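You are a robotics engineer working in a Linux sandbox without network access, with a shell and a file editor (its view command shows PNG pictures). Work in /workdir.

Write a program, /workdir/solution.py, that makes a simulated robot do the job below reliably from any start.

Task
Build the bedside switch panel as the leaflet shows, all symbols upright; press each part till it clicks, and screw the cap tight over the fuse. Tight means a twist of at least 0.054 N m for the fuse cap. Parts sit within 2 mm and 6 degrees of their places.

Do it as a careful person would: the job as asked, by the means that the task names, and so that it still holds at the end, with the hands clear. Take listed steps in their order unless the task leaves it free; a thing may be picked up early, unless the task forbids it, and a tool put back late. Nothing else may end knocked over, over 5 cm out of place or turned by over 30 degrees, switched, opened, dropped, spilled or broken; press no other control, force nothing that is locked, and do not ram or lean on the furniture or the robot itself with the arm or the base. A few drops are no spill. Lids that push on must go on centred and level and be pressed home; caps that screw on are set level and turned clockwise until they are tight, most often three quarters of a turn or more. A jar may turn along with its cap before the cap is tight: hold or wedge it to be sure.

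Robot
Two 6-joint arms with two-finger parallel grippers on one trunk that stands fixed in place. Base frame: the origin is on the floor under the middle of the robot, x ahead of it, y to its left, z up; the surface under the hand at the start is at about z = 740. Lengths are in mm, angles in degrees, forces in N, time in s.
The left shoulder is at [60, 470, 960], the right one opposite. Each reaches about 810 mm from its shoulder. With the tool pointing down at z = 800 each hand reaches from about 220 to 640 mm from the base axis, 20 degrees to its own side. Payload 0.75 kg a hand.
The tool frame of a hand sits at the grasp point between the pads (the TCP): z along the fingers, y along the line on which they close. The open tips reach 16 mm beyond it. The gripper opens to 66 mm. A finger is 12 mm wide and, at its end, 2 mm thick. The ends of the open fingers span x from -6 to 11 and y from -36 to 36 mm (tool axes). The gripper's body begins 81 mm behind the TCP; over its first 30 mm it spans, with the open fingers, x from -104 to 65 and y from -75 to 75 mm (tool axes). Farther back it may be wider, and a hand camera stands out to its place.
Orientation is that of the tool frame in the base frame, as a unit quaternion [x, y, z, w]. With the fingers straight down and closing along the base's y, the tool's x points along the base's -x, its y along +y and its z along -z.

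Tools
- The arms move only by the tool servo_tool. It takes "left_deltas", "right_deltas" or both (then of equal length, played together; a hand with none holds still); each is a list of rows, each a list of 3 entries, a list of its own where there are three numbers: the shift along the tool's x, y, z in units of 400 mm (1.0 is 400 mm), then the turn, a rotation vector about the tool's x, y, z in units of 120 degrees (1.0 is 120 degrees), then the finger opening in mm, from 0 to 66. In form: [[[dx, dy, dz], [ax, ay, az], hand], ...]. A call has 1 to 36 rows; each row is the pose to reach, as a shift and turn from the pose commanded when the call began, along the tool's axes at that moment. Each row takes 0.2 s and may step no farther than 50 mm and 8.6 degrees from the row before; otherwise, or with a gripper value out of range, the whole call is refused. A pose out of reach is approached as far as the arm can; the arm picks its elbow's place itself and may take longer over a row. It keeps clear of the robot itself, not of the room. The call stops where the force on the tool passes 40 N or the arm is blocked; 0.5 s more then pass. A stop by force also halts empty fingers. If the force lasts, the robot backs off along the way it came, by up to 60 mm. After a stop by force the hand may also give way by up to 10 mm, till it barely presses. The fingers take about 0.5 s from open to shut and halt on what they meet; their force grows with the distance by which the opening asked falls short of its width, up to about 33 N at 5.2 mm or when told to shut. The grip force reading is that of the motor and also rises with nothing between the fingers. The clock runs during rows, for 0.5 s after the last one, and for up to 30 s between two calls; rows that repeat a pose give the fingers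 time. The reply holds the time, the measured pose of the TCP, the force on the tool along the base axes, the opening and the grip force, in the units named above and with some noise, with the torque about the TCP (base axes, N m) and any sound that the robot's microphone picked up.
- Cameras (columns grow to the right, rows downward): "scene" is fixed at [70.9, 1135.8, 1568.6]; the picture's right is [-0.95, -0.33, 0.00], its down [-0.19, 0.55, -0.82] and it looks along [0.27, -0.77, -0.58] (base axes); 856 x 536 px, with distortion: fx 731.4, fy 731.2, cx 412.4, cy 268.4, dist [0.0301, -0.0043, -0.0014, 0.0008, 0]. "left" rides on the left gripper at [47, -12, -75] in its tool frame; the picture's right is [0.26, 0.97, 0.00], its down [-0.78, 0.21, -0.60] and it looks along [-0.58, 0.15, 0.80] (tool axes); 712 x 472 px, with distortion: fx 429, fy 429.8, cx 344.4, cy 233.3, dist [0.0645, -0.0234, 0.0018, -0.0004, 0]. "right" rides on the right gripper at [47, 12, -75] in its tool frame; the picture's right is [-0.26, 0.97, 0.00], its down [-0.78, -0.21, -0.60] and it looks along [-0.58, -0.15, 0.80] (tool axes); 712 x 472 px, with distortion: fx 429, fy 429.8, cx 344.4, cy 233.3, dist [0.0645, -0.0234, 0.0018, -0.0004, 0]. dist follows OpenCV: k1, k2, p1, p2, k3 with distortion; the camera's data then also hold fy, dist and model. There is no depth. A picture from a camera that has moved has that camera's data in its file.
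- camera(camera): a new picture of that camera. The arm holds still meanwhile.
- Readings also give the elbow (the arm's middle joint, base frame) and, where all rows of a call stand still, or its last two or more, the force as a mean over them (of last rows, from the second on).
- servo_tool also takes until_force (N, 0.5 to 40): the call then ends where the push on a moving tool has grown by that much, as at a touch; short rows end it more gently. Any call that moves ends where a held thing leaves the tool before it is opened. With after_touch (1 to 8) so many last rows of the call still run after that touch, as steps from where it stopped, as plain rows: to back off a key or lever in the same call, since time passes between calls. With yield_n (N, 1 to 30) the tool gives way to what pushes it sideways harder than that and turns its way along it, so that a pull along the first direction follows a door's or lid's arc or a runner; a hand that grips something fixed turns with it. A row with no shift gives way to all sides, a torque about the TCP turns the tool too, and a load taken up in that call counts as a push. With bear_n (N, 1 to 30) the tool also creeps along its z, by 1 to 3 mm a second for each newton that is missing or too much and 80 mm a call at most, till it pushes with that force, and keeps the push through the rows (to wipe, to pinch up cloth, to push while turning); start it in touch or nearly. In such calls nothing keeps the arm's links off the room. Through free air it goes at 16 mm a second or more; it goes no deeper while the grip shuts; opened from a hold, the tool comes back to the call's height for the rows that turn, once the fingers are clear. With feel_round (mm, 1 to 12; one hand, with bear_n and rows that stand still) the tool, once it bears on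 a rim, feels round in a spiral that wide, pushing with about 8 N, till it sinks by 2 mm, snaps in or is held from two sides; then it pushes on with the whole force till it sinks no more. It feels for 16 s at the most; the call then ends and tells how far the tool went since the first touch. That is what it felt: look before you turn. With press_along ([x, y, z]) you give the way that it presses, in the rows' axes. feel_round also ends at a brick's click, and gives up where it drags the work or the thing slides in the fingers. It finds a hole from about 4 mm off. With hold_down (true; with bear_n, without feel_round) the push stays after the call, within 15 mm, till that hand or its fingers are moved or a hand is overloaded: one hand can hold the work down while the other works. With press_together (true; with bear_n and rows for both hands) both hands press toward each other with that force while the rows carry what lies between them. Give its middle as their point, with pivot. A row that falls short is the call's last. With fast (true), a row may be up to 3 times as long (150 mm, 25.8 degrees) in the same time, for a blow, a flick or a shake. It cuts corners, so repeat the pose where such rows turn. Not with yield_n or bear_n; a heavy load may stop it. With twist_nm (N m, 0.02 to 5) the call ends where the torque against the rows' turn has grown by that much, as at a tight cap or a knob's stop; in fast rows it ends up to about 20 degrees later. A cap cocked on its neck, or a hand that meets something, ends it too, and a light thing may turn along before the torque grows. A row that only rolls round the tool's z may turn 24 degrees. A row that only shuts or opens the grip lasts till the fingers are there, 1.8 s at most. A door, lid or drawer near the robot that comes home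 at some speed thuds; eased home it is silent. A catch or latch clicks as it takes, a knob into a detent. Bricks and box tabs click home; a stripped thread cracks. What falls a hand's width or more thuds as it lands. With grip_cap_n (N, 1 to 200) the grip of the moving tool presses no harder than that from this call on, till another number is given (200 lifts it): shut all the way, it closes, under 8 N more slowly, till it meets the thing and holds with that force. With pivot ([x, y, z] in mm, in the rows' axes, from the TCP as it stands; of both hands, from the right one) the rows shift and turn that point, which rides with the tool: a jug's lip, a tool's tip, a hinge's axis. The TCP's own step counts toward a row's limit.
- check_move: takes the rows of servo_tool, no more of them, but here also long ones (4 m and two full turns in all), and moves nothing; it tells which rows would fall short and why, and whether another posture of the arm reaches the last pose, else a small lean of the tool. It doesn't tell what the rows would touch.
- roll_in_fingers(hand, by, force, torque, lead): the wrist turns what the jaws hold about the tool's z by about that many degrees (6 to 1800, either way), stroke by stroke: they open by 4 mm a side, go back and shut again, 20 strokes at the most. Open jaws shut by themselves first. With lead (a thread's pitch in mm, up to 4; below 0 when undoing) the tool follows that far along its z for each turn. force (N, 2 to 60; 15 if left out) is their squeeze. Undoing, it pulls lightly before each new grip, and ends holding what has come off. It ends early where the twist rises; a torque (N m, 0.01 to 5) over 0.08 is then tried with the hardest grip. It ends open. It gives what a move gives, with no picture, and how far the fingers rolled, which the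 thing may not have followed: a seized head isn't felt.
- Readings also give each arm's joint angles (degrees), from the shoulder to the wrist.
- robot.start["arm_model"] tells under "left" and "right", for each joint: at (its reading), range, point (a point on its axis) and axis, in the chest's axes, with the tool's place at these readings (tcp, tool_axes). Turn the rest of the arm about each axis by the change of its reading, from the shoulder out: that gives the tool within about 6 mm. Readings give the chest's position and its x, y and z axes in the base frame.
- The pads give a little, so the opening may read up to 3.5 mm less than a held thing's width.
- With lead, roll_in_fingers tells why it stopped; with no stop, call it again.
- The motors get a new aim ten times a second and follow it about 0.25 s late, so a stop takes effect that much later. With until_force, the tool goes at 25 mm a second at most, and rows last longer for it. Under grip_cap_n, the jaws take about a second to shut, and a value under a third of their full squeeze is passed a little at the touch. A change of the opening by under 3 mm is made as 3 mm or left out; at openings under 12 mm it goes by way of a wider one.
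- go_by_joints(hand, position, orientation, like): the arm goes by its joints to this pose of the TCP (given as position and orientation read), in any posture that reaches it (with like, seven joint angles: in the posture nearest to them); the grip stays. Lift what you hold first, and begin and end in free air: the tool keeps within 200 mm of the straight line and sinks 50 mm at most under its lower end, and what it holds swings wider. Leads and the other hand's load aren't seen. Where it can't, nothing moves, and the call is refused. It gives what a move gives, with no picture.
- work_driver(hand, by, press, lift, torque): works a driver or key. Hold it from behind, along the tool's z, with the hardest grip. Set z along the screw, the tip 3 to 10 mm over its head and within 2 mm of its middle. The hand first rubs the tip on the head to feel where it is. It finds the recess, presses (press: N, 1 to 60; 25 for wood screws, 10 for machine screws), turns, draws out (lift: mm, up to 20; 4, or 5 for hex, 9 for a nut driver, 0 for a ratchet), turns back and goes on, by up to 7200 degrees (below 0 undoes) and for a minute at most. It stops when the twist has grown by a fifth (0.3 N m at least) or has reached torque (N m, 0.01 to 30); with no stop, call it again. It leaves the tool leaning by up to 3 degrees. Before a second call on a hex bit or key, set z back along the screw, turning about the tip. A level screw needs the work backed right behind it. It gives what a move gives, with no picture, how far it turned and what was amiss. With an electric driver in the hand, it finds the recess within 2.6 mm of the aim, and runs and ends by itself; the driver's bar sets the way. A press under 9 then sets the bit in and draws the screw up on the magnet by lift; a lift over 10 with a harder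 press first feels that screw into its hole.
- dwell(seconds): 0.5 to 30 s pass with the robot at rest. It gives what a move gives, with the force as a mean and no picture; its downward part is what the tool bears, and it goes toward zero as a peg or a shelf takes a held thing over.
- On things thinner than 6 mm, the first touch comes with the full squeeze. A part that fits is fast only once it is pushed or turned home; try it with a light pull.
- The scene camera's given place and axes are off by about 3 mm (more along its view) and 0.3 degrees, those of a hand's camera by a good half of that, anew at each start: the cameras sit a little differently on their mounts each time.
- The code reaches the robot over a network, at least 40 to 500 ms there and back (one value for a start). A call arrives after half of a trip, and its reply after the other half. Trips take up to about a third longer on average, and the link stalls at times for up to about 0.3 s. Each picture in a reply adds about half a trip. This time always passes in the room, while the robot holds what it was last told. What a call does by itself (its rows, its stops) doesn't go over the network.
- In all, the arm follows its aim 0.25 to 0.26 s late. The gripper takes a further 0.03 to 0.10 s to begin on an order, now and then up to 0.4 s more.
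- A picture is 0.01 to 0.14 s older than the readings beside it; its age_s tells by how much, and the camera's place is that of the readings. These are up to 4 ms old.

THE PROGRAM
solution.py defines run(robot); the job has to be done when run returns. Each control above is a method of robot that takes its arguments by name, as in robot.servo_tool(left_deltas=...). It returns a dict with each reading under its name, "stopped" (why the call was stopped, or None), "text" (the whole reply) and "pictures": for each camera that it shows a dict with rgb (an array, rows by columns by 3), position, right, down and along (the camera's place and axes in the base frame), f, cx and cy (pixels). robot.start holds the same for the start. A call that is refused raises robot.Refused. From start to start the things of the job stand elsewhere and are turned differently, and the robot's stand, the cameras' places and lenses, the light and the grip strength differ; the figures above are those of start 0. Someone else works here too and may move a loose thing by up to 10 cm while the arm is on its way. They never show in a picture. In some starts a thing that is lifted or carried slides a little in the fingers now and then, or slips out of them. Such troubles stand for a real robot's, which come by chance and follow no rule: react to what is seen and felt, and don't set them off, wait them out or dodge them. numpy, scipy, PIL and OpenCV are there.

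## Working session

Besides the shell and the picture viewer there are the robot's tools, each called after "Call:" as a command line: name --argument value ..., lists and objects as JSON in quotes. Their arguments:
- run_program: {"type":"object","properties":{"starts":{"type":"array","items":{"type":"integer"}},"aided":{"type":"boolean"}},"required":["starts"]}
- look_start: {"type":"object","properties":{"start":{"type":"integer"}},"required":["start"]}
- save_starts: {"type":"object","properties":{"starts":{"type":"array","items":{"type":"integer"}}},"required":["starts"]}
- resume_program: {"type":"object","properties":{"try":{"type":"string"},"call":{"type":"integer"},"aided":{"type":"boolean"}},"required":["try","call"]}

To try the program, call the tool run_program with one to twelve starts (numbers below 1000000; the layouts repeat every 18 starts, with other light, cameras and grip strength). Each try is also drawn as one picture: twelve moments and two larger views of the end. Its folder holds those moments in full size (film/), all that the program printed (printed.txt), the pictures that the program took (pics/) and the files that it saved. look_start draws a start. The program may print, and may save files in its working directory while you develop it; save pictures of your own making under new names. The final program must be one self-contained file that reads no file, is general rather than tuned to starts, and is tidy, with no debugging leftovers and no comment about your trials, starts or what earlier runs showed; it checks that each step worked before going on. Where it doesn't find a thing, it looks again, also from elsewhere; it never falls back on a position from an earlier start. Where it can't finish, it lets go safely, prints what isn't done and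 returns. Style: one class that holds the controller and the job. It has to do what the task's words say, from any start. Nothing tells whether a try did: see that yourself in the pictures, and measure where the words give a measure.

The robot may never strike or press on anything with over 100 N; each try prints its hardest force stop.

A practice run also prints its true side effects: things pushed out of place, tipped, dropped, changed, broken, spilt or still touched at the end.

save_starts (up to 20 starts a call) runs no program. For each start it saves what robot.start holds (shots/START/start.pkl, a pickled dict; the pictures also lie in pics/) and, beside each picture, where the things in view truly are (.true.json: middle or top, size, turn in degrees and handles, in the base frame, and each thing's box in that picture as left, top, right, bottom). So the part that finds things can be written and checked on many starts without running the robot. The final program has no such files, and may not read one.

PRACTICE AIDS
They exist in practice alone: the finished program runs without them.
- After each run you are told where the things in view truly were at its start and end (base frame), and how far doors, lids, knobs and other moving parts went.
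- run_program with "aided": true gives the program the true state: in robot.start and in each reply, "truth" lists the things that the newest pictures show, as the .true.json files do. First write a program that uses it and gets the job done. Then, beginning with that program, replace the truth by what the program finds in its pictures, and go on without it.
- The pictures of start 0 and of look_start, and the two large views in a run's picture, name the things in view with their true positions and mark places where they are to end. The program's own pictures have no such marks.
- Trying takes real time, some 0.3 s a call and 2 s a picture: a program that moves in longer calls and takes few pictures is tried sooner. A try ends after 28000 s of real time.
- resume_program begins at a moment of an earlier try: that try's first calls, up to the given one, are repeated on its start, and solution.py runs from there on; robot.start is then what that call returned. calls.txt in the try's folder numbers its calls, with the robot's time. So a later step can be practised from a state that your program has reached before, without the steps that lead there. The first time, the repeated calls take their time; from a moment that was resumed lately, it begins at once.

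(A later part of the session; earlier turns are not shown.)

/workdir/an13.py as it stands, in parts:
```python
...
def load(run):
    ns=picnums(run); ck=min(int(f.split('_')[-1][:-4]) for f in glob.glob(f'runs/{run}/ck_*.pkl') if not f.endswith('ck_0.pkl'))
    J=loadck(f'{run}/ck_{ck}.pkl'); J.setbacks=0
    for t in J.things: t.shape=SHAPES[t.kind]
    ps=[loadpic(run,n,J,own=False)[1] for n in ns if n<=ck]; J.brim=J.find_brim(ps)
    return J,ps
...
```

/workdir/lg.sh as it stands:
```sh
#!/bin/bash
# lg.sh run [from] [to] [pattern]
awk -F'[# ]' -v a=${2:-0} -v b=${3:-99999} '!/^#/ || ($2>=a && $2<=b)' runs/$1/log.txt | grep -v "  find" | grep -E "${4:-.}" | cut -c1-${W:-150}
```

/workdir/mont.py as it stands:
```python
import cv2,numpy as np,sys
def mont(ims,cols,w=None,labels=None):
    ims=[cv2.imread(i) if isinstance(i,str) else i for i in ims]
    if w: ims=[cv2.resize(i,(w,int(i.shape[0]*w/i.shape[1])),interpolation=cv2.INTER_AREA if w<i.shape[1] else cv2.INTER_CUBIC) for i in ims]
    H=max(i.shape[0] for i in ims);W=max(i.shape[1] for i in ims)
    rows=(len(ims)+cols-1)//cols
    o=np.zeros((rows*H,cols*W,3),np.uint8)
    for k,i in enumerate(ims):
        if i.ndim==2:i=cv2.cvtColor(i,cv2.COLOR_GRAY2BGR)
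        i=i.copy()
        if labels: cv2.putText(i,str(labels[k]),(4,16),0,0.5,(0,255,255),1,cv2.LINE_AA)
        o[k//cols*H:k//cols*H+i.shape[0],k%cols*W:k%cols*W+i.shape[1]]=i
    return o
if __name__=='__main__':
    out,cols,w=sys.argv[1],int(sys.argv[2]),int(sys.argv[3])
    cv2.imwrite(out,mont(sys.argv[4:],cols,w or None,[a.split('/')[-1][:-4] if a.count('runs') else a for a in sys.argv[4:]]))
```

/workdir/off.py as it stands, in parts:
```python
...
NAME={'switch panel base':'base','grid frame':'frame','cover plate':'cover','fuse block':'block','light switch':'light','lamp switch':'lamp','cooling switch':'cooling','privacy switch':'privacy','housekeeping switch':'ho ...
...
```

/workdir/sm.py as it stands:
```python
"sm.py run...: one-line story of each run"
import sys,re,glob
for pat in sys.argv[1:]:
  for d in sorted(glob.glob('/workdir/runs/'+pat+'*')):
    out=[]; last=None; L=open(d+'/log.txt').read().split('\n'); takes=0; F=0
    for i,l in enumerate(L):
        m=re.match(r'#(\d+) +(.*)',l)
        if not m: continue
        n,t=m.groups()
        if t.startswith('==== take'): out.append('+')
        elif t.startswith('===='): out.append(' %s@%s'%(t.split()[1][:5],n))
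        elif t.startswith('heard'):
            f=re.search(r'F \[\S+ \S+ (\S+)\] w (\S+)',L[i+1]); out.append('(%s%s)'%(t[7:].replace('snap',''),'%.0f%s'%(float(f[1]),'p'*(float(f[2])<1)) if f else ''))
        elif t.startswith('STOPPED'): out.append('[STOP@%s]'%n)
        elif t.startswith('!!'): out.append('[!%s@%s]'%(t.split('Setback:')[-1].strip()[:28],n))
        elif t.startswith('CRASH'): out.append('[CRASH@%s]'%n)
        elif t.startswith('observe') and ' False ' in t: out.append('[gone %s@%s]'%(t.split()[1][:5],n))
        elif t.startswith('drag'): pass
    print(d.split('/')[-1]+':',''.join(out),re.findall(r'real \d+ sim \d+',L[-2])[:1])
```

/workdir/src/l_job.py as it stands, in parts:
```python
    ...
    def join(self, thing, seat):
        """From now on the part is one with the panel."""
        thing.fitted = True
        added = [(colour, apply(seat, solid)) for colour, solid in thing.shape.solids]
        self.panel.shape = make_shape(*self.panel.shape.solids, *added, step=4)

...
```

Call:
run_program --starts '[1,2,5,9]' --aided true

```text
start 1: the program ran to its end; ended at 2213 s after 1215 calls; force stops 0; side effects: sp knob on the floor; picture: runs/054_start1/film.png
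truly, at the start (base frame, mm): switch panel base middle [579.0, 184.0, 766.0], turned -92.0 degrees; fuse middle [436.0, -114.0, 756.0], turned -91.0 degrees; grid frame middle [552.0, 446.0, 745.0], turned 72.0 degrees; light switch middle [340.0, 308.0, 751.0], turned -19.0 degrees; light switch middle [341.0, 145.0, 751.0], turned 3.0 degrees; lamp switch middle [365.0, 75.0, 751.0], turned -13.0 degrees; cooling switch middle [420.0, 178.0, 751.0], turned -90.0 degrees; fan regulator middle [414.0, -5.0, 761.0], turned 136.0 degrees; socket module middle [388.0, 539.0, 755.0], turned -173.0 degrees; charger module middle [377.0, -260.0, 751.0], turned -30.0 degrees; privacy switch middle [401.0, 409.0, 751.0], turned 75.0 degrees; housekeeping switch middle [446.0, 112.0, 751.0], turned -65.0 degrees; fuse holder middle [321.0, 400.0, 751.0], turned -36.0 degrees; fuse cap middle [354.0, 238.0, 749.0], turned 88.0 degrees; cover plate middle [559.0, -66.0, 745.0], turned -92.0 degrees; regulator knob middle [307.0, 80.0, 747.0], turned 173.0 degrees
truly, at the end (base frame, mm): switch panel base middle [379.0, 139.0, 766.0], turned -91.0 degrees; grid frame middle [379.0, 139.0, 793.0], turned -91.0 degrees; light switch middle [416.0, 195.0, 795.0], turned -92.0 degrees; light switch middle [415.0, 172.0, 795.0], turned -92.0 degrees; lamp switch middle [414.0, 150.0, 795.0], turned -92.0 degrees; cooling switch middle [414.0, 127.0, 795.0], turned -91.0 degrees; fan regulator middle [413.0, 93.0, 798.0], turned -91.0 degrees; socket module middle [345.0, 185.0, 793.0], turned -91.0 degrees; charger module middle [344.0, 151.0, 793.0], turned -92.0 degrees; privacy switch middle [344.0, 129.0, 795.0], turned -91.0 degrees; housekeeping switch middle [343.0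, 106.0, 795.0], turned -91.0 degrees; fuse holder middle [343.0, 84.0, 795.0], turned -91.0 degrees; fuse cap middle [284.0, 236.0, 750.0], turned 75.0 degrees; cover plate middle [379.0, 139.0, 800.0], turned -91.0 degrees; vane middle [537.0, -382.0, 778.0], turned -90.0 degrees; vane middle [617.0, -382.0, 778.0], turned -90.0 degrees
truly, parts that move: breakfast box left front ear turns from 90 (shut) to 0 (open) degrees: -0 at the start, -0 to -0 on the way, -0 at the end
frame it is nowhere to be seen
frame it is nowhere to be seen
frame it is nowhere to be seen
frame it is nowhere to be seen
cover that is out of reach
cover there is no way to take it
cover it is nowhere to be seen
CRASH

start 2: the program ran to its end; ended at 1618 s after 1012 calls; force stops 0; side effects: none; picture: runs/054_start2/film.png
truly, at the start (base frame, mm): switch panel base middle [586.0, -38.0, 766.0], turned -93.0 degrees; fuse middle [405.0, -319.0, 756.0], turned -83.0 degrees; grid frame middle [580.0, 207.0, 745.0], turned -110.0 degrees; light switch middle [317.0, 277.0, 751.0], turned 125.0 degrees; light switch middle [349.0, -431.0, 751.0], turned -140.0 degrees; lamp switch middle [381.0, 259.0, 751.0], turned 1.0 degrees; cooling switch middle [421.0, 80.0, 757.0], turned -112.0 degrees; fan regulator middle [351.0, 19.0, 761.0], turned 155.0 degrees; socket module middle [416.0, 147.0, 755.0], turned -96.0 degrees; charger module middle [433.0, -1.0, 751.0], turned 174.0 degrees; privacy switch middle [354.0, -59.0, 751.0], turned 57.0 degrees; housekeeping switch middle [368.0, -144.0, 751.0], turned 37.0 degrees; fuse holder middle [338.0, 158.0, 751.0], turned -76.0 degrees; fuse cap middle [584.0, -492.0, 749.0], turned 145.0 degrees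; cover plate middle [569.0, -288.0, 745.0], turned -80.0 degrees; regulator knob middle [435.0, -167.0, 747.0], turned 130.0 degrees
truly, at the end (base frame, mm): switch panel base middle [378.0, 12.0, 766.0], turned -90.0 degrees; fuse middle [347.0, -65.0, 809.0], turned 176.0 degrees; grid frame middle [378.0, 12.0, 793.0], turned -90.0 degrees; light switch middle [413.0, 69.0, 795.0], turned -90.0 degrees; light switch middle [413.0, 46.0, 795.0], turned -90.0 degrees; lamp switch middle [413.0, 24.0, 795.0], turned -90.0 degrees; cooling switch middle [413.0, 1.0, 795.0], turned -90.0 degrees; fan regulator middle [413.0, -33.0, 798.0], turned -90.0 degrees; socket module middle [343.0, 57.0, 793.0], turned -90.0 degrees; charger module middle [343.0, 23.0, 793.0], turned -90.0 degrees; privacy switch middle [343.0, 1.0, 795.0], turned -90.0 degrees; housekeeping switch middle [343.0, -22.0, 795.0], turned -90.0 degrees; fuse holder middle [343.0, -44.0, 795.0], turned -90.0 degrees; fuse cap middle [343.0, -44.0, 818.0], turned 59.0 degrees; cover plate middle [378.0, 12.0, 799.0], turned -90.0 degrees; regulator knob middle [413.0, -33.0, 816.0], turned 117.0 degrees
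The panel is built.

start 5: the program ran to its end; ended at 1683 s after 934 calls; force stops 0; side effects: none; picture: runs/054_start5/film.png
truly, at the start (base frame, mm): switch panel base middle [579.0, 10.0, 766.0], turned -82.0 degrees; fuse middle [432.0, -276.0, 756.0], turned -94.0 degrees; grid frame middle [581.0, 264.0, 745.0], turned -91.0 degrees; light switch middle [410.0, 292.0, 751.0], turned 20.0 degrees; light switch middle [372.0, -187.0, 751.0], turned 142.0 degrees; lamp switch middle [409.0, 14.0, 751.0], turned 99.0 degrees; cooling switch middle [411.0, -115.0, 751.0], turned -90.0 degrees; fan regulator middle [334.0, 92.0, 761.0], turned -166.0 degrees; socket module middle [433.0, 80.0, 755.0], turned 20.0 degrees; charger module middle [339.0, -20.0, 751.0], turned -113.0 degrees; privacy switch middle [405.0, 171.0, 751.0], turned 118.0 degrees; housekeeping switch middle [405.0, -50.0, 751.0], turned 163.0 degrees; fuse holder middle [312.0, 278.0, 751.0], turned 17.0 degrees; fuse cap middle [437.0, -345.0, 749.0], turned -166.0 degrees; cover plate middle [563.0, -294.0, 745.0], turned -100.0 degrees; regulator knob middle [577.0, -280.0, 757.0], turned -72.0 degrees
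truly, at the end (base frame, mm): switch panel base middle [372.0, 20.0, 766.0], turned -97.0 degrees; fuse middle [330.0, -31.0, 811.0], turned -75.0 degrees; grid frame middle [372.0, 20.0, 793.0], turned -97.0 degrees; cooling switch middle [405.0, 5.0, 795.0], turned -97.0 degrees; fan regulator middle [400.0, -29.0, 798.0], turned -97.0 degrees; privacy switch middle [335.0, 14.0, 795.0], turned -97.0 degrees; housekeeping switch middle [333.0, -8.0, 795.0], turned -97.0 degrees; fuse holder middle [330.0, -31.0, 795.0], turned -97.0 degrees; fuse cap middle [330.0, -31.0, 818.0], turned -104.0 degrees; cover plate middle [372.0, 20.0, 799.0], turned -97.0 degrees; regulator knob middle [400.0, -29.0, 816.0], turned 12.0 degrees; vane middle [377.0, -538.0, 778.0], turned -90.0 degrees; vane middle [377.0, -582.0, 778.0], turned -90.0 degrees; vane middle [457.0, -538.0, 778.0], turned -90.0 degrees; pickle pot middle [424.0, 467.0, 759.0], turned -90.0 degrees; vane middle [457.0, -582.0, 778.0], turned -90.0 degrees
The panel is built.

start 9: the program ran to its end; ended at 671 s after 351 calls; force stops 0; side effects: none; picture: runs/054_start9/film.png
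truly, at the start (base frame, mm): switch panel base middle [601.0, 118.0, 766.0], turned -84.0 degrees; fuse middle [432.0, -238.0, 756.0], turned -92.0 degrees; grid frame middle [613.0, 367.0, 745.0], turned 84.0 degrees; light switch middle [436.0, 296.0, 751.0], turned 26.0 degrees; light switch middle [347.0, 8.0, 751.0], turned -107.0 degrees; lamp switch middle [474.0, 376.0, 751.0], turned 86.0 degrees; cooling switch middle [464.0, -100.0, 751.0], turned -17.0 degrees; fan regulator middle [445.0, 32.0, 761.0], turned -90.0 degrees; socket module middle [320.0, 404.0, 755.0], turned -20.0 degrees; charger module middle [457.0, 116.0, 751.0], turned -97.0 degrees; privacy switch middle [401.0, 428.0, 751.0], turned 49.0 degrees; housekeeping switch middle [422.0, 210.0, 751.0], turned -96.0 degrees; fuse holder middle [375.0, -77.0, 751.0], turned 171.0 degrees; fuse cap middle [528.0, -35.0, 749.0], turned -179.0 degrees; cover plate middle [609.0, -174.0, 745.0], turned -76.0 degrees; regulator knob middle [370.0, -169.0, 747.0], turned 106.0 degrees
truly, at the end (base frame, mm): switch panel base middle [377.0, 72.0, 766.0], turned -91.0 degrees; grid frame middle [613.0, 367.0, 745.0], turned 84.0 degrees; light switch middle [436.0, 296.0, 751.0], turned 26.0 degrees; light switch middle [323.0, 228.0, 758.0], turned -101.0 degrees; lamp switch middle [474.0, 376.0, 751.0], turned 86.0 degrees; cooling switch middle [464.0, -100.0, 751.0], turned -17.0 degrees; fan regulator middle [490.0, 305.0, 761.0], turned -80.0 degrees; socket module middle [320.0, 404.0, 755.0], turned -20.0 degrees; charger module middle [386.0, 350.0, 751.0], turned -100.0 degrees; privacy switch middle [401.0, 428.0, 751.0], turned 49.0 degrees; housekeeping switch middle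 [356.0, 274.0, 758.0], turned -122.0 degrees; fuse holder middle [375.0, -77.0, 751.0], turned 171.0 degrees; fuse cap middle [528.0, -35.0, 749.0], turned -179.0 degrees; cover plate middle [609.0, -174.0, 745.0], turned -76.0 degrees; vane middle [377.0, -482.0, 778.0], turned -90.0 degrees; vane middle [377.0, -438.0, 778.0], turned -90.0 degrees
truly, parts that move: breakfast box inner wall turns from 90 (shut) to 0 (open) degrees: -0 at the start, -0 to -0 on the way, -0 at the end
base the pictures of it do not agree
base the pictures of it do not agree
base the pictures of it do not agree
base the pictures of it do not agree
base the pictures of it do not agree
base the pictures of it do not agree
base the pictures of it do not agree
Not fitted: frame, light, light, lamp, cooling, regulator, socket, charger, privacy, housekeeping, holder, cover, fuse, cap, knob
```

```bash
cd /workdir && python3 sm.py 054; grep FINAL runs/054*/log.txt; grep -A14 CRASH runs/054_start1/log.txt | cut -c1-200
```

```text
054_start1:  surve@0 base@57+[gone light@72]++++(thud) frame@170[gone knob@254][gone knob@258][gone knob@263][gone knob@267][gone knob@308][gone knob@312][gone knob@317][gone knob@321][!it is nowhere to be seen@321][gone knob@362][gone knob@367][gone knob@371][gone knob@376][gone knob@418][gone knob@422][gone knob@427][gone knob@431][!it is nowhere to be seen@431][gone knob@472][gone knob@477][gone knob@481][gone knob@485][gone knob@527][gone knob@532][gone knob@536][gone knob@540][!it is nowhere to be seen@540][gone knob@582][gone knob@586][gone knob@591][gone knob@595][gone knob@637][gone knob@642][gone knob@646][gone knob@651][!it is nowhere to be seen@651][gone knob@692][gone knob@697][gone knob@701]+ inser@714(30p) light@738++ inser@772(24) light@787+ inser@809(26p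) lamp@836 inser@841(16) cooli@855+ inser@873(33p) regul@902 inser@909(30p) socke@937 inser@942(27p) charg@968+ inser@987(18) priva@1003+ inser@1019(23) house@1037 inser@1043(21) holde@1059++ inser@1097(22) cover@1111 inser@1117[!that is out of reach@1127]+[!there is no way to take it@1127][gone cover@1134][!it is nowhere to be seen@1215][CRASH@1215] end@1215 end@1215 ['real 2167 sim 2213']
054_start2:  surve@0 base@59+++++ frame@160+ inser@252(28) light@265++ inser@299(16) light@315++ inser@350(24p) lamp@379+ inser@399(27)(pop) a@417(18p) cooli@427 inser@435(23p) regul@463 inser@471(12) socke@487 inser@501(27) charg@520+ inser@539(12) priva@555+ inser@574(26) house@589++ inser@621(20) holde@638+ inser@660(25p) cover@687 inser@695(25p) fuse@715 inser@722 cap@842 inser@850 turn@859 knob@990 inser@996(17) clear@1008 end@1012 end@1012 ['real 1849 sim 1618']
054_start5:  surve@0 base@59+++++++ frame@188+ inser@279(28p) light@304+ inser@323(17) light@338+ inser@356(22) lamp@374+ inser@392(25) cooli@407+ inser@430(24) regul@447 inser@453(18) socke@470 inser@476(27) charg@494+ inser@514() priva@531++ inser@565(24) house@581++ inser@615(30p) holde@643++ inser@676(20) cover@692+ inser@710(24p) fuse@731 inser@736 cap@749 inser@755 turn@764 knob@909 inser@916(25) clear@930 end@934 end@934 ['real 1855 sim 1682']
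054_start9:  surve@0 base@59++++[!the pictures of it do not ag@146]+[!the pictures of it do not ag@178]+[!the pictures of it do not ag@210]+[!the pictures of it do not ag@240]+[!the pictures of it do not ag@271]++[!the pictures of it do not ag@317]+[!the pictures of it do not ag@349] clear@349 end@351 end@351 ['real 798 sim 671']
runs/054_start2/log.txt:#1010 FINAL ['fuse [4.0 -20.8 -2.1] -94']
runs/054_start5/log.txt:#932 FINAL []
#1215 CRASH Traceback (most recent call last):
  File "solution.py", line 1907, in run
    else: J.run()
          ~~~~~^^
  File "solution.py", line 1775, in run
    ready = ready and (thing.fitted or self.attempt(thing.kind, self.install, thing))
                                       ~~~~~~~~~~~~^^^^^^^^^^^^^^^^^^^^^^^^^^^^^^^^^
  File "solution.py", line 1878, in attempt
    return super().attempt(what,step,*a,**k)
           ~~~~~~~~~~~~~~~^^^^^^^^^^^^^^^^^^
  File "solution.py", line 1745, in attempt
    self.recover()
    ~~~~~~~~~~~~^^
  File "solution.py", line 1764, in recover
    self.make_room(self.blocked)
```

```bash
cd /workdir && grep -A40 CRASH runs/054_start1/log.txt | tail -22 | cut -c1-160; W=170 ./lg.sh 054_start1 57 172
```

```text
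    return super().attempt(what,step,*a,**k)
           ~~~~~~~~~~~~~~~^^^^^^^^^^^^^^^^^^
  File "solution.py", line 1745, in attempt
    self.recover()
    ~~~~~~~~~~~~^^
  File "solution.py", line 1764, in recover
    self.make_room(self.blocked)
    ~~~~~~~~~~~~~~^^^^^^^^^^^^^^
  File "solution.py", line 1410, in make_room
    pictures = self.views(self.nearer_hand(centre(thing)), centre(thing), 220, ((-60, -10), (0, 10), (60, -10)))
                                           ~~~~~~^^^^^^^
  File "solution.py", line 317, in centre
    return apply(thing.pose, thing.shape.middle)[0]
           ~~~~~^^^^^^^^^^^^^^^^^^^^^^^^^^^^^^^^
  File "solution.py", line 53, in apply
    return points @ np.swapaxes(pose[..., :3, :3], -1, -2) + pose[..., None, :3, 3]
                                ~~~~^^^^^^^^^^^^^
TypeError: 'NoneType' object is not subscriptable

#1215 ==== end real 2167 sim 2213
#1215 cpu 380 rss 592
#1215 ==== end real 2167 sim 2213
#57 calibrate 33 share 1.00 ['[575.6 183.8 0.0] y-91.7 t0.0', '[549.1 445.8 0.0] y71.8 t0.0', '[555.2 -65.8 0.0] y-92.0 t0.0']
#57 calibrate 33 share 1.00 ['[575.6 183.8 0.0] y-91.7 t0.0', '[549.1 445.8 0.0] y71.8 t0.0', '[555.2 -65.9 0.0] y-92.0 t0.0']
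#57 ==== base real 271 sim 100
#57 berth [380.0 135.0 0.0] y-91.7 t0.0
#57   drag left [21.1 -72.0 53.2] -> [380.1 134.6 0.0] y-92.0 t0.0
#57   plan cooling left lean 0 q [39.0 38.0 93.0 -2.0 48.0 131.0] -> [418.0 323.0 9.5] y-80.0 t86.0 2.2s
#60   observe cooling True 0.67/132 [416.5 160.1 9.5] y-90.3 t86.0  moved 0.3 0.2 | true cooling d=[-3.4 -0.6 -0.3] y-90 t86 z739.0
#65   hold cooling w 43.9 0.71/108 [0.7 -0.7 -1.0 -0.3 -2.0 -0.6] | true cooling d=[-3.9 0.2 -0.9] y-80 t86 z762.0
#67     slide push 0.0 miss [-0.8 0.3 0.1] F [-5.4 3.2 3.0] w 43.9
#69   drag left [21.1 -72.0 53.2] -> [380.1 134.6 0.0] y-92.0 t0.0
#69 ==== take light real 312 sim 152
#69   plan light left lean 24 q [43.0 43.0 86.0 16.0 68.0 -141.0] -> [322.0 -18.0 9.5] y100.0 t86.0 0.9s
#72   observe light False 0.19/108 [354.9 146.5 9.5] y3.5 t86.0  moved 0.0 0.0 | true light d=[-57.4 -3.6 -0.3] y4 t86 z739.0
#82   observe light True 0.70/339 [408.6 150.7 9.5] y4.1 t86.0  moved 0.1 0.2 | true light d=[-3.7 0.4 -0.3] y4 t86 z739.0
#82   plan light left lean 24 q [38.0 49.0 74.0 14.0 75.0 -142.0] -> [337.0 -18.0 9.5] y100.0 t86.0 0.8s
#84   observe light True 0.55/136 [409.5 150.2 9.5] y4.0 t86.0  moved 1.0 0.2 | true light d=[-2.8 0.0 -0.3] y4 t86 z739.0
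#92   hold light w 43.9 0.67/105 [0.4 -0.0 1.0 -0.0 -1.5 0.3] | true light d=[-3.8 -0.2 -0.4] y95 t86 z763.0
#95     slide push 0.0 miss [-0.2 0.6 0.1] F [-2.9 7.0 2.6] w 43.9
#97   drag left [21.1 -72.0 53.2] -> [380.1 134.6 0.0] y-92.0 t0.0
#97 ==== take housekeeping real 359 sim 208
#97   plan housekeeping left lean 45 q [35.0 38.0 112.0 112.0 23.0 -136.0] -> [430.0 475.0 0.0] y-40.0 t0.0 0.8s
#99   observe housekeeping True 0.65/167 [448.0 98.3 9.5] y-65.1 t86.0 known moved 2.7 0.1 | true housekeeping d=[-5.3 1.9 -0.3] y-65 t86 z739.0
#106   hold housekeeping w 43.7 0.68/145 [2.7 -0.5 -3.0 -0.7 0.1 -0.7] | true housekeeping d=[-3.5 -0.1 -1.0] y-40 t1 z755.0
#109     slide push 0.0 miss [1.1 -0.8 -0.2] F [0.0 0.0 1.9] w 43.7
#111   drag left [21.1 -72.0 53.2] -> [380.1 134.6 0.0] y-92.0 t0.0
#111 ==== take lamp real 381 sim 233
#111   plan lamp left lean 40 q [67.0 37.0 109.0 -81.0 31.0 124.0] -> [325.0 475.0 0.0] y120.0 t0.0 1.0s
#113   observe lamp True 0.65/164 [376.5 71.1 9.5] y-13.4 t86.0 known moved 1.5 0.5 | true lamp d=[-5.3 0.1 -0.3] y-13 t86 z739.0
#119   hold lamp w 43.7 0.72/142 [2.4 -0.7 -2.6 -0.7 0.4 -0.4] | true lamp d=[-4.1 -1.3 -1.1] y120 t0 z760.0
#121     slide push 0.0 miss [-1.0 -0.1 -0.4] F [-3.7 -1.7 2.7] w 43.7
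#123   drag left [21.1 -72.0 53.2] -> [380.1 134.6 0.0] y-92.0 t0.0
#123 ==== take regulator real 404 sim 259
#123   plan regulator right lean 20 q [55.0 45.0 77.0 -7.0 35.0 6.0] -> [415.0 -35.0 0.0] y120.0 t0.0 0.7s
#126   observe regulator True 0.62/148 [409.2 -7.5 -0.0] y136.8 t0.0 known moved 2.2 1.0 | true regulator d=[-4.8 -2.5 -0.0] y136 t0 z740.0
#132   hold regulator w 43.3 0.72/134 [0.7 0.4 -2.7 -0.4 1.0 -0.3] | true regulator d=[-3.9 -1.4 -1.4] y120 t0 z759.0
#134     slide push 0.0 miss [0.9 1.1 1.2] F [-2.7 -3.1 2.2] w 43.3
#136   drag left [21.1 -72.0 53.2] -> [380.1 134.6 0.0] y-92.0 t0.0
#136 ==== take base real 422 sim 284
#136   drag left [21.1 -72.0 53.2] -> [380.1 134.6 0.0] y-92.0 t0.0
#139   observe base True 0.89/150 [575.7 184.4 -0.0] y-91.8 t0.0  moved 0.7 0.1 | true base d=[-3.8 0.5 -0.0] y-92 t0 z740.0
#148     heard: thud
#153   observe base True 0.84/393 [377.7 135.6 -0.0] y-91.3 t0.0  moved 2.6 0.7 | true base d=[-3.8 -0.4 -0.0] y-91 t0 z740.0
#170 calibrate 7 share 1.00 ['[378.4 135.6 0.0] y-91.3 t0.0']
#170 ==== frame real 479 sim 347
  File "solution.py", line 1907, in run
    else: J.run()
          ~~~~~^^
  File "solution.py", line 1775, in run
    ready = ready and (thing.fitted or self.attempt(thing.kind, self.install, thing))
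                                       ~~~~~~~~~~~~^^^^^^^^^^^^^^^^^^^^^^^^^^^^^^^^^
  File "solution.py", line 1878, in attempt
    return super().attempt(what,step,*a,**k)
           ~~~~~~~~~~~~~~~^^^^^^^^^^^^^^^^^^
  File "solution.py", line 1745, in attempt
    self.recover()
    ~~~~~~~~~~~~^^
  File "solution.py", line 1764, in recover
    self.make_room(self.blocked)
    ~~~~~~~~~~~~~~^^^^^^^^^^^^^^
  File "solution.py", line 1410, in make_room
    pictures = self.views(self.nearer_hand(centre(thing)), centre(thing), 220, ((-60, -10), (0, 10), (60, -10)))
                                           ~~~~~~^^^^^^^
  File "solution.py", line 317, in centre
    return apply(thing.pose, thing.shape.middle)[0]
           ~~~~~^^^^^^^^^^^^^^^^^^^^^^^^^^^^^^^^
  File "solution.py", line 53, in apply
    return points @ np.swapaxes(pose[..., :3, :3], -1, -2) + pose[..., None, :3, 3]
                                ~~~~^^^^^^^^^^^^^
TypeError: 'NoneType' object is not subscriptable
```

```bash
cd /workdir && awk -F'[# ]' '$2<=57 && /^#/' runs/054_start1/log.txt | cut -c1-170; python3 show.py 2>&1 | head -3; cat show.py | head -30
```

```text
#0 ==== survey real 0 sim 0
#38 calibrate 18 share 0.95 ['[576.2 185.2 0.0] y-91.6 t0.0', '[548.9 447.1 0.0] y71.9 t0.0', '[556.8 -64.3 0.0] y-91.9 t0.0']
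#57 calibrate 33 share 1.00 ['[575.6 183.8 0.0] y-91.7 t0.0', '[549.1 445.8 0.0] y71.8 t0.0', '[555.2 -65.8 0.0] y-92.0 t0.0']
#57 calibrate 33 share 1.00 ['[575.6 183.8 0.0] y-91.7 t0.0', '[549.1 445.8 0.0] y71.8 t0.0', '[555.2 -65.9 0.0] y-92.0 t0.0']
#57   find block True [387.5 -113.1 -0.0] y-90.7 t0.0
#57   find fuse True [431.8 -113.4 4.0] y-90.7 t0.0
#57 ==== base real 271 sim 100
#57 berth [380.0 135.0 0.0] y-91.7 t0.0
#57   drag left [21.1 -72.0 53.2] -> [380.1 134.6 0.0] y-92.0 t0.0
#57   plan cooling left lean 0 q [39.0 38.0 93.0 -2.0 48.0 131.0] -> [418.0 323.0 9.5] y-80.0 t86.0 2.2s
Traceback (most recent call last):
  File "/workdir/show.py", line 3, in <module>
    run=sys.argv[1]; fs=[]
"show.py run n1 n2 ...: pictures with believed outlines -> v/m.png"
from off import *
run=sys.argv[1]; fs=[]
for n in sys.argv[2:]:
    raw=n.endswith('r'); n=int(n.rstrip('r'))
    J,p=loadpic(run,n)
    for a_h,a in J.arms.items():
        if a.held is not None: a.held.pose=J.tool(a_h)@inv(a.grip)
    for t in J.parts:
        if t.fitted: t.pose=J.panel.pose@t.seat
    im=draw(J,p,[] if raw else [t for t in J.things if t.pose is not None]); fs.append('v/%d.png'%n); cv2.imwrite(fs[-1],im)
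import subprocess; subprocess.run(['python3','mont.py','v/m.png',str(min(len(fs),3 if len(fs)!=4 else 2)),'712' if len(fs) in(1,2,4) else '600']+fs)
```

```bash
cd /workdir && cat an12.py; cat off.py | head -60; awk -F'[# ]' '$2<=59 && /^#/' runs/054_start2/log.txt | cut -c1-170
```

```text
"offline prepare on a dev run's first pictures"
from off import *
import resource
for run in sys.argv[1:]:
    ns=picnums(run); i=int(run.split('start')[1]); ck=min(int(f.split('_')[-1][:-4]) for f in glob.glob(f'runs/{run}/ck_*.pkl') if not f.endswith('ck_0.pkl'))
    J=loadck(f'{run}/ck_{ck}.pkl'); J.setbacks=0; t0=time.process_time()
    for t in J.things: t.shape=SHAPES[t.kind]
    for t in J.things[1:]:
        if t.kind not in PLATES: t.pose=None; t.known=t.checked=False
    ps=[loadpic(run,n,J,own=False)[1] for n in ns if n<=ck]
    J.brim=J.find_brim(ps); J.find(J.part('fuse'),ps,AREA); J.share_out(ps)
    for k in ('knob','cap'): J.find(J.part(k),ps,AREA)
    for t,p in product(J.parts,ps):
        if t.kind in WIDE and t.pose is not None and not t.known: J.read_face(t,p)
    T=true_things(i); out=[]; off=centre(J.panel)-[x for x in T if x.kind=='base'][0].t['centre']; off[2]=0
    for t in J.parts:
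        if t.pose is None: out.append(t.kind+' None'); continue
        x=min(T,key=lambda x:norm(x.t['centre']-centre(t)+off)); d=norm(x.t['centre']-centre(t)+off)
        if x.kind!=t.kind or d>9: out.append('%s=%s d%.0f'%(t.kind,x.kind,d))
    print(run,J.brim,out,'cpu %.0f rss %d'%(time.process_time()-t0,resource.getrusage(0).ru_maxrss/1000))
"offline helpers"
import sys,pickle,time,glob,json
import numpy as np
W='/workdir/'
def build(extra=''):
    fs=sorted(glob.glob(W+'src/*.py')); out=''
    for f in fs:
        t=open(f).read()
        if t.startswith('    #') and 'class PanelBuilder' not in out: out+='\nclass PanelBuilder:\n'
        out+=t
    return out
exec(compile(build(),'built','exec'))
open(W+'v/built.py','w').write(build())
np.set_printoptions(suppress=True,linewidth=200,precision=2)
from mont import mont
NAME={'switch panel base':'base','grid frame':'frame','cover plate':'cover','fuse block':'block','light switch':'light','lamp switch':'lamp','cooling switch':'cooling','privacy switch':'privacy','housekeeping switch':'housekeeping','charger module':'charger','socket module':'socket','fuse holder':'holder','fan regulator':'regulator','regulator knob':'knob','fuse cap':'cap','fuse':'fuse'}
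def pose_of(t):
    k=NAME[t['name']]; c=SHAPES[k].corners
    R=turn('z',t['yaw'])@turn('y',-t['tilt'])
    return shift(*t['centre'])@R@shift(z=-t['size'][2]/2) if t['tilt']>10 else shift(*t['centre'][:2],t['foot_top_z'][0])@R
def true_things(i):
    import truth as T
    ts=T.truth(i%18)
    for f in glob.glob(W+'runs/011_start%d/log.pkl'%(i%18)):
        for e in pickle.load(open(f,'rb')):
            for t in e['truth']:
                if not any(o['name']==t['name'] and norm(np.subtract(o['centre'],t['centre']))<15 for o in ts): ts.append(t)
    return [Record(kind=NAME[t['name']],pose=pose_of(t),t=t) for t in ts if t['name'] in NAME]
def draw(J,p,things,cam=None,s=1):
    cam=J.camera(p) if cam is None else cam
    im=cv2.resize(np.clip(p.rgb[...,::-1],0,255).astype(np.uint8),None,fx=s,fy=s,interpolation=cv2.INTER_CUBIC).copy()
    for t in things:
        i=J.seen_edges(p,cam,t,t.pose,[])
        for u in project(p,cam,apply(t.pose,t.shape.points[i])): cv2.circle(im,tuple(np.round(((u+.5)*s-.5)*16).astype(int)),10,(255,0,255),-1,cv2.LINE_AA,4)
    c,_=cv2.findContours(cv2.resize(p.mask,None,fx=s,fy=s).astype(np.uint8),cv2.RETR_LIST,cv2.CHAIN_APPROX_SIMPLE); cv2.drawContours(im,c,-1,(0,255,255))
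    return im
def survey(i,run='011'):
    start=pickle.load(open(W+f'shots/{i}/start.pkl','rb')); J=PanelBuilder(Record(start=start)); ps=[]
    for e in pickle.load(open(W+f'runs/{run}_start{i}/log.pkl','rb')):
        J.note(e['r']); ps.append(J.develop(e['h'],dict(e['pic'],rgb=cv2.imread(W+f'runs/{run}_start{i}/'+e['file'])[...,::-1])))
    return J,ps,start
COL={'mat':(60,110,60),'dark':(90,40,90),'black':(40,40,40),'slate':(200,140,110),'grey':(170,170,170),'steel':(200,200,120),'white':(255,255,255),'gold':(0,140,200),'wood':(130,180,230),'brown':(30,60,130),'red':(0,0,255),'yellow':(0,255,255),'green':(0,255,0),'blue':(255,0,0)}
def classes(p):
    L=np.array([likeness(p.tone,c) for c in COL]); k=L.argmax(0); m=L.max(0)[...,None]
    return np.uint8((np.array(list(COL.values()))[k]*m+(1-m)*[255,0,255])*p.mask[...,None])

def loadck(path):
    J=PanelBuilder.__new__(PanelBuilder); vars(J).update(pickle.load(open(W+'runs/'+path,'rb'))); return J
def loadpic(run,n,J=None,own=True):
    """picture n of a run; with own, J's arms/things are set as at that time"""
    e=pickle.load(open(W+f'runs/{run}/d/{n:04d}.pkl','rb'))
    if J is None: J=PanelBuilder.__new__(PanelBuilder); own=True
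    if own:
        J.things=[Record(shape=SHAPES[t.kind],**vars(t)) for t in e['things']]; J.panel,J.block,*J.parts=J.things
        J.arms=e['arms']
        for a in J.arms.values(): a.held=J.things[a.held] if isinstance(a.held,int) and not isinstance(a.held,bool) else None
    else: J.arms[e['hand']].width=e['arms'][e['hand']].width
    p=J.develop(e['hand'],dict(e['shot'],rgb=cv2.imread(W+f'runs/{run}/d/{n:04d}.png')[...,::-1])); p.n=n; p.truth=e['truth']
    return J,p
def picnums(run): return sorted(int(f[-8:-4]) for f in glob.glob(W+f'runs/{run}/d/*.png'))
#0 ==== survey real 0 sim 0
#38 calibrate 17 share 0.94 ['[591.5 -36.8 0.0] y-92.3 t0.0', '[584.7 208.5 0.0] y-109.8 t0.0', '[575.4 -287.0 0.0] y100.4 t0.0']
#59 calibrate 32 share 1.00 ['[590.2 -36.8 0.0] y-92.4 t0.0', '[583.9 208.5 0.0] y-109.8 t0.0', '[573.9 -286.6 0.0] y100.3 t0.0']
#59 calibrate 32 share 1.00 ['[590.2 -36.8 0.0] y-92.4 t0.0', '[583.9 208.5 0.0] y-109.8 t0.0', '[573.9 -286.6 0.0] y100.3 t0.0']
#59   find block True [366.1 -322.5 -0.0] y-83.0 t0.0
#59   find fuse True [409.5 -317.0 4.0] y-83.0 t0.0
#59 ==== base real 273 sim 96
#59 berth [395.0 0.0 0.0] y-90.0 t0.0
#59   drag right [-17.3 -72.0 51.4] -> [395.2 1.0 0.0] y-89.2 t0.0
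#59   plan housekeeping right lean 0 q [46.0 36.0 98.0 2.0 48.0 10.0] -> [386.3 -205.9 9.5] y-20.0 t86.0 1.9s
```

```bash
cd /workdir && cat > an15.py <<'EOF'
"when things were moved by someone else"
import sys,glob,pickle,re,numpy as np
from off import *
for pat in sys.argv[1:]:
  for d in sorted(glob.glob('runs/'+pat+'*')):
    L=open(d+'/log.txt').read().split('\n'); takes=[(int(m[1]),m[2]) for l in L for m in [re.match(r'#(\d+) +plan (\w+)',l)] if m]
    last={}; out=[]
    for f in sorted(glob.glob(d+'/d/*.pkl')):
        n=int(f[-8:-4]); e=pickle.load(open(f,'rb'))
        for t in e['truth'] or []:
            k=NAME.get(t['name'])
            if not k or k=='light': continue
            c=np.array(t['centre'])
            if k in last and norm(c-last[k][1])>12 and not any(kk==k and m<n-8 for m,kk in takes) and k!='base': out.append('%s %d..%d d%.0f [%s]'%(k,last[k][0],n,norm(c-last[k][1]),' '.join('%s@%d'%(kk,m) for m,kk in takes if last[k][0]-4<=m<=n)[:90]))
            last[k]=(n,c)
    print(d[5:],out)
EOF
python3 an15.py 04 054 2>&1 | cut -c1-400
```

```text
040_start0 []
041_start0 []
042_start0 []
043_start0 ['frame 162..165 d69 [frame@162]']
043_start10 []
043_start3 []
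043_start8 []
044_start8 []
045_start0 ['cap 594..600 d146 [cap@592 cap@594]']
045_start10 ['lamp 292..298 d178 [lamp@290 lamp@292]', 'privacy 466..472 d189 [privacy@464 privacy@466]', 'cover 592..598 d300 [cover@590 cover@592]']
045_start3 ['housekeeping 77..82 d124 [housekeeping@74 housekeeping@77]', 'lamp 102..108 d293 [lamp@100 lamp@102]', 'regulator 368..374 d163 [regulator@366 regulator@368]', 'privacy 440..446 d38 [privacy@438 privacy@440]']
045_start8 ['cooling 73..78 d199 [cooling@71 cooling@73]', 'housekeeping 78..84 d94 [housekeeping@82]', 'lamp 108..114 d316 [lamp@106 lamp@108]', 'socket 408..413 d327 [socket@405 socket@408]', 'privacy 452..457 d131 [privacy@449 privacy@452]', 'cover 581..586 d323 [cover@579 cover@581]', 'fuse 607..613 d203 [fuse@605 fuse@607]']
046_start14 []
046_start4 ['housekeeping 75..81 d104 [housekeeping@73 housekeeping@75]', 'frame 180..185 d312 [frame@177 frame@180]', 'socket 389..394 d226 [socket@386 socket@389]', 'holder 528..533 d175 [holder@526 holder@526 holder@528]', 'fuse 614..620 d268 [fuse@612 fuse@614]', 'knob 864..869 d182 [knob@862 knob@864]']
046_start6 ['cooling 319..325 d166 [cooling@317 cooling@317 cooling@319]']
046_start7 ['charger 61..66 d98 [charger@59 charger@61]', 'housekeeping 73..79 d242 [housekeeping@71 housekeeping@73]', 'socket 85..90 d292 [socket@83 socket@85]', 'cooling 96..102 d298 [cooling@94 cooling@96]', 'holder 556..561 d28 [holder@553 holder@556]', 'cover 617..623 d386 [cover@615 cover@617]']
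047_start3 []
048_start4 []
049_start4 []
054_start1 ['cooling 60..65 d164 [cooling@57]', 'lamp 113..119 d403 [lamp@111]', 'cap 139..151 d65 []', 'knob 139..151 d945 []', 'socket 939..944 d368 [socket@937]', 'charger 971..976 d242 [charger@968]', 'privacy 1005..1010 d30 [privacy@1003]', 'holder 1061..1066 d72 [holder@1059]', 'cover 1114..1119 d289 [cover@1111 cover@1114]']
054_start2 ['regulator 103..109 d441 [regulator@101]', 'charger 116..121 d249 [charger@113]', 'lamp 382..387 d29 [lamp@379]', 'knob 992..998 d170 [knob@990 knob@992]']
054_start5 ['socket 102..107 d282 [socket@100]', 'knob 695..700 d179 [knob@692]', 'cover 707..712 d381 [cover@705]', 'fuse 733..738 d280 [fuse@731 fuse@733]', 'cap 751..757 d349 [cap@749 cap@751]']
054_start9 []
```

```bash
cd /workdir && W=170 ./lg.sh 054_start9 120 180; cat src/g_calibrate.py
```

```text
#129   observe base True 0.72/412 [373.6 75.5 -0.0] y-90.3 t0.0  moved 6.8 0.4 | true base d=[2.1 4.5 -0.0] y-91 t0 z740.0
#146 calibrate 3 share 0.43 ['[374.3 74.7 0.0] y-90.5 t0.0']
#146 !! SETBACK <run_path>.Setback: the pictures of it do not agree
#146   drag right [78.0 -72.0 54.0] -> [379.1 75.9 0.0] y-89.3 t0.0
#146 ==== take base real 436 sim 276
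#146   drag right [78.0 -72.0 54.0] -> [379.1 75.9 0.0] y-89.3 t0.0
#148   observe base True 0.68/332 [374.7 75.8 -0.0] y-90.5 t0.0  moved 1.1 0.0 | true base d=[3.2 4.8 -0.0] y-91 t0 z740.0
#161   observe base True 0.57/492 [375.2 73.0 -0.0] y-89.5 t0.0  moved 4.8 0.1 | true base d=[1.7 2.0 -0.0] y-90 t0 z740.0
#178 calibrate 2 share 0.40 ['[376.2 75.3 0.0] y-89.6 t0.0']
#178 !! SETBACK <run_path>.Setback: the pictures of it do not agree
#178   drag left [-97.0 -13.0 54.0] -> [379.0 74.9 0.0] y-90.6 t0.0
#178 ==== take base real 496 sim 334
#178   drag left [-97.0 -13.0 54.0] -> [379.0 74.9 0.0] y-90.6 t0.0
#180   observe base True 0.89/115 [374.8 75.1 -0.0] y-89.6 t0.0  moved 1.4 0.0 | true base d=[1.3 4.1 -0.0] y-90 t0 z740.0
    # ------------------------------------------------------------ calibration

    def sight(self, picture, thing, pose):
        """How a big part lies before a camera, if its edges show that well."""
        fit = self.fit(thing, [picture], FREE, pose, reach=7)
        fit = self.fit(thing, [picture], FREE, fit.pose, reach=2.5)
        if fit.share < 0.5 or fit.count < 0.2 * len(thing.shape.points):
            return []
        spread = 4 * inv(fit.stiff + 1e-3 * np.eye(6)) + np.diag([0.3] * 3 + [0.07] * 3) ** 2
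        return [Record(hand=picture.hand, q=picture.q, thing=thing, seen=inv(self.camera(picture)) @ fit.pose,
                       weight=inv(np.linalg.cholesky(spread)))]

    def calibrate(self, sightings):
        """Sets the arms' errors and the big parts' places so that the sightings agree. Gives each one's misfit."""
        things = list({id(sighting.thing): sighting.thing for sighting in sightings}.values())

        def misfits(values):
            for arm, errors in zip(self.arms.values(), values[:32].reshape(2, 16)):
                arm.errors = errors * ERROR_SPREAD
            for thing, (x, y, yaw) in zip(things, values[32:].reshape(-1, 3)):
                thing.pose = shift(x, y, TABLE) @ turn('z', yaw)
            seen = np.array([self.camera(s) @ s.seen for s in sightings])
            held = np.array([s.thing.pose for s in sightings])
            gaps = np.c_[(seen - held)[:, :3, 3], to_vector(seen @ inv(held))[:, 3:]]
            gaps = np.einsum('nij,nj->ni', [s.weight for s in sightings], gaps)
            sizes = norm(gaps, axis=1, keepdims=True) + 1e-6
            return np.r_[(gaps * np.sqrt(np.log1p((sizes / limit) ** 2)) * limit / sizes).ravel(), values[:32]]

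        values = np.concatenate([arm.errors / ERROR_SPREAD for arm in self.arms.values()]
                                + [[*thing.pose[:2, 3], heading(thing.pose)] for thing in things])
        for limit in (30, 4):
            values = least_squares(misfits, values, method='lm', ftol=1e-3).x
        return norm(misfits(values)[:-32].reshape(-1, 6), axis=1)

    def calibrate_by(self, pictures, things, rough=False):
        """Calibrates on the big parts in these pictures; rough if the cameras may still be degrees off.
        Gives the sightings that agree and their share."""
        sightings = []
        for picture, thing in product(pictures, things):
            if len(self.seen_edges(picture, self.camera(picture), thing, thing.pose)) > 0.2 * len(thing.shape.points):
                poses = [thing.pose]
                if rough:
                    yaws = heading(thing.pose) + np.arange(-9, 10, 3)
                    poses = [pose for _, pose in self.search(thing, [picture], square(centre(thing), 50), yaws=yaws)]
                sightings += self.sight(picture, thing, poses[0]) if poses else []
        if not sightings:
            raise Setback('the big parts are not to be seen')
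        misfits = self.calibrate(sightings + self.sightings)
        good = [sighting for sighting, misfit in zip(sightings, misfits) if misfit < 4]
        return good, len(good) / len(sightings)

    def keep(self, sightings):
        """Keeps sightings for later calibrations, each tied to its part as that lies now."""
        places = {id(sighting.thing): Record(pose=sighting.thing.pose) for sighting in sightings}
        for sighting in sightings:
            sighting.thing = places[id(sighting.thing)]
        self.sightings += sightings
```

```bash
cd /workdir && ls runs/054_start9/d | grep png | awk -F. '$1>120 && $1<150' | tr '\n' ' '; W=170 ./lg.sh 054_start9 0 120 "calib|berth|hold|observe base"; python3 show.py 054_start9 129 131 135 137 144 146
```

```text
0127.png 0129.png 0131.png 0133.png 0135.png 0137.png 0140.png 0142.png 0144.png 0146.png 0148.png #38 calibrate 19 share 0.95 ['[604.0 125.0 0.0] y-82.9 t0.0', '[613.0 374.5 0.0] y84.3 t0.0', '[614.8 -167.2 0.0] y104.6 t0.0']
#59 calibrate 35 share 1.00 ['[603.5 124.2 0.0] y-83.0 t0.0', '[612.9 373.6 0.0] y84.2 t0.0', '[614.0 -167.9 0.0] y104.5 t0.0']
#59 calibrate 35 share 1.00 ['[603.5 124.2 0.0] y-83.0 t0.0', '[612.9 373.7 0.0] y84.2 t0.0', '[614.0 -167.9 0.0] y104.5 t0.0']
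#59 berth [380.0 75.0 0.0] y-90.0 t0.0
#69   hold housekeeping w 43.8 0.69/144 [2.3 -0.8 -4.1 -0.8 0.2 -0.7] | true housekeeping d=[0.4 2.6 -1.4] y-121 t2 z757.0
#82   hold charger w 43.8 0.72/96 [-0.4 -0.6 -1.2 -0.9 0.4 -0.3] | true charger d=[-1.9 3.9 -1.3] y-111 t86 z761.0
#95   hold regulator w 43.8 0.66/139 [0.7 -0.0 -2.5 -0.0 0.2 -0.5] | true regulator d=[0.3 5.3 -1.3] y-81 t0 z761.0
#109   hold light w 43.8 0.70/120 [3.2 -0.8 -1.2 1.2 -6.6 0.3] | true light d=[1.6 2.2 3.9] y-101 t1 z755.0
#115   observe base True 0.75/152 [603.3 124.3 0.0] y-82.9 t0.0  moved 0.3 0.1 | true base d=[1.8 6.2 -0.0] y-84 t0 z740.0
```

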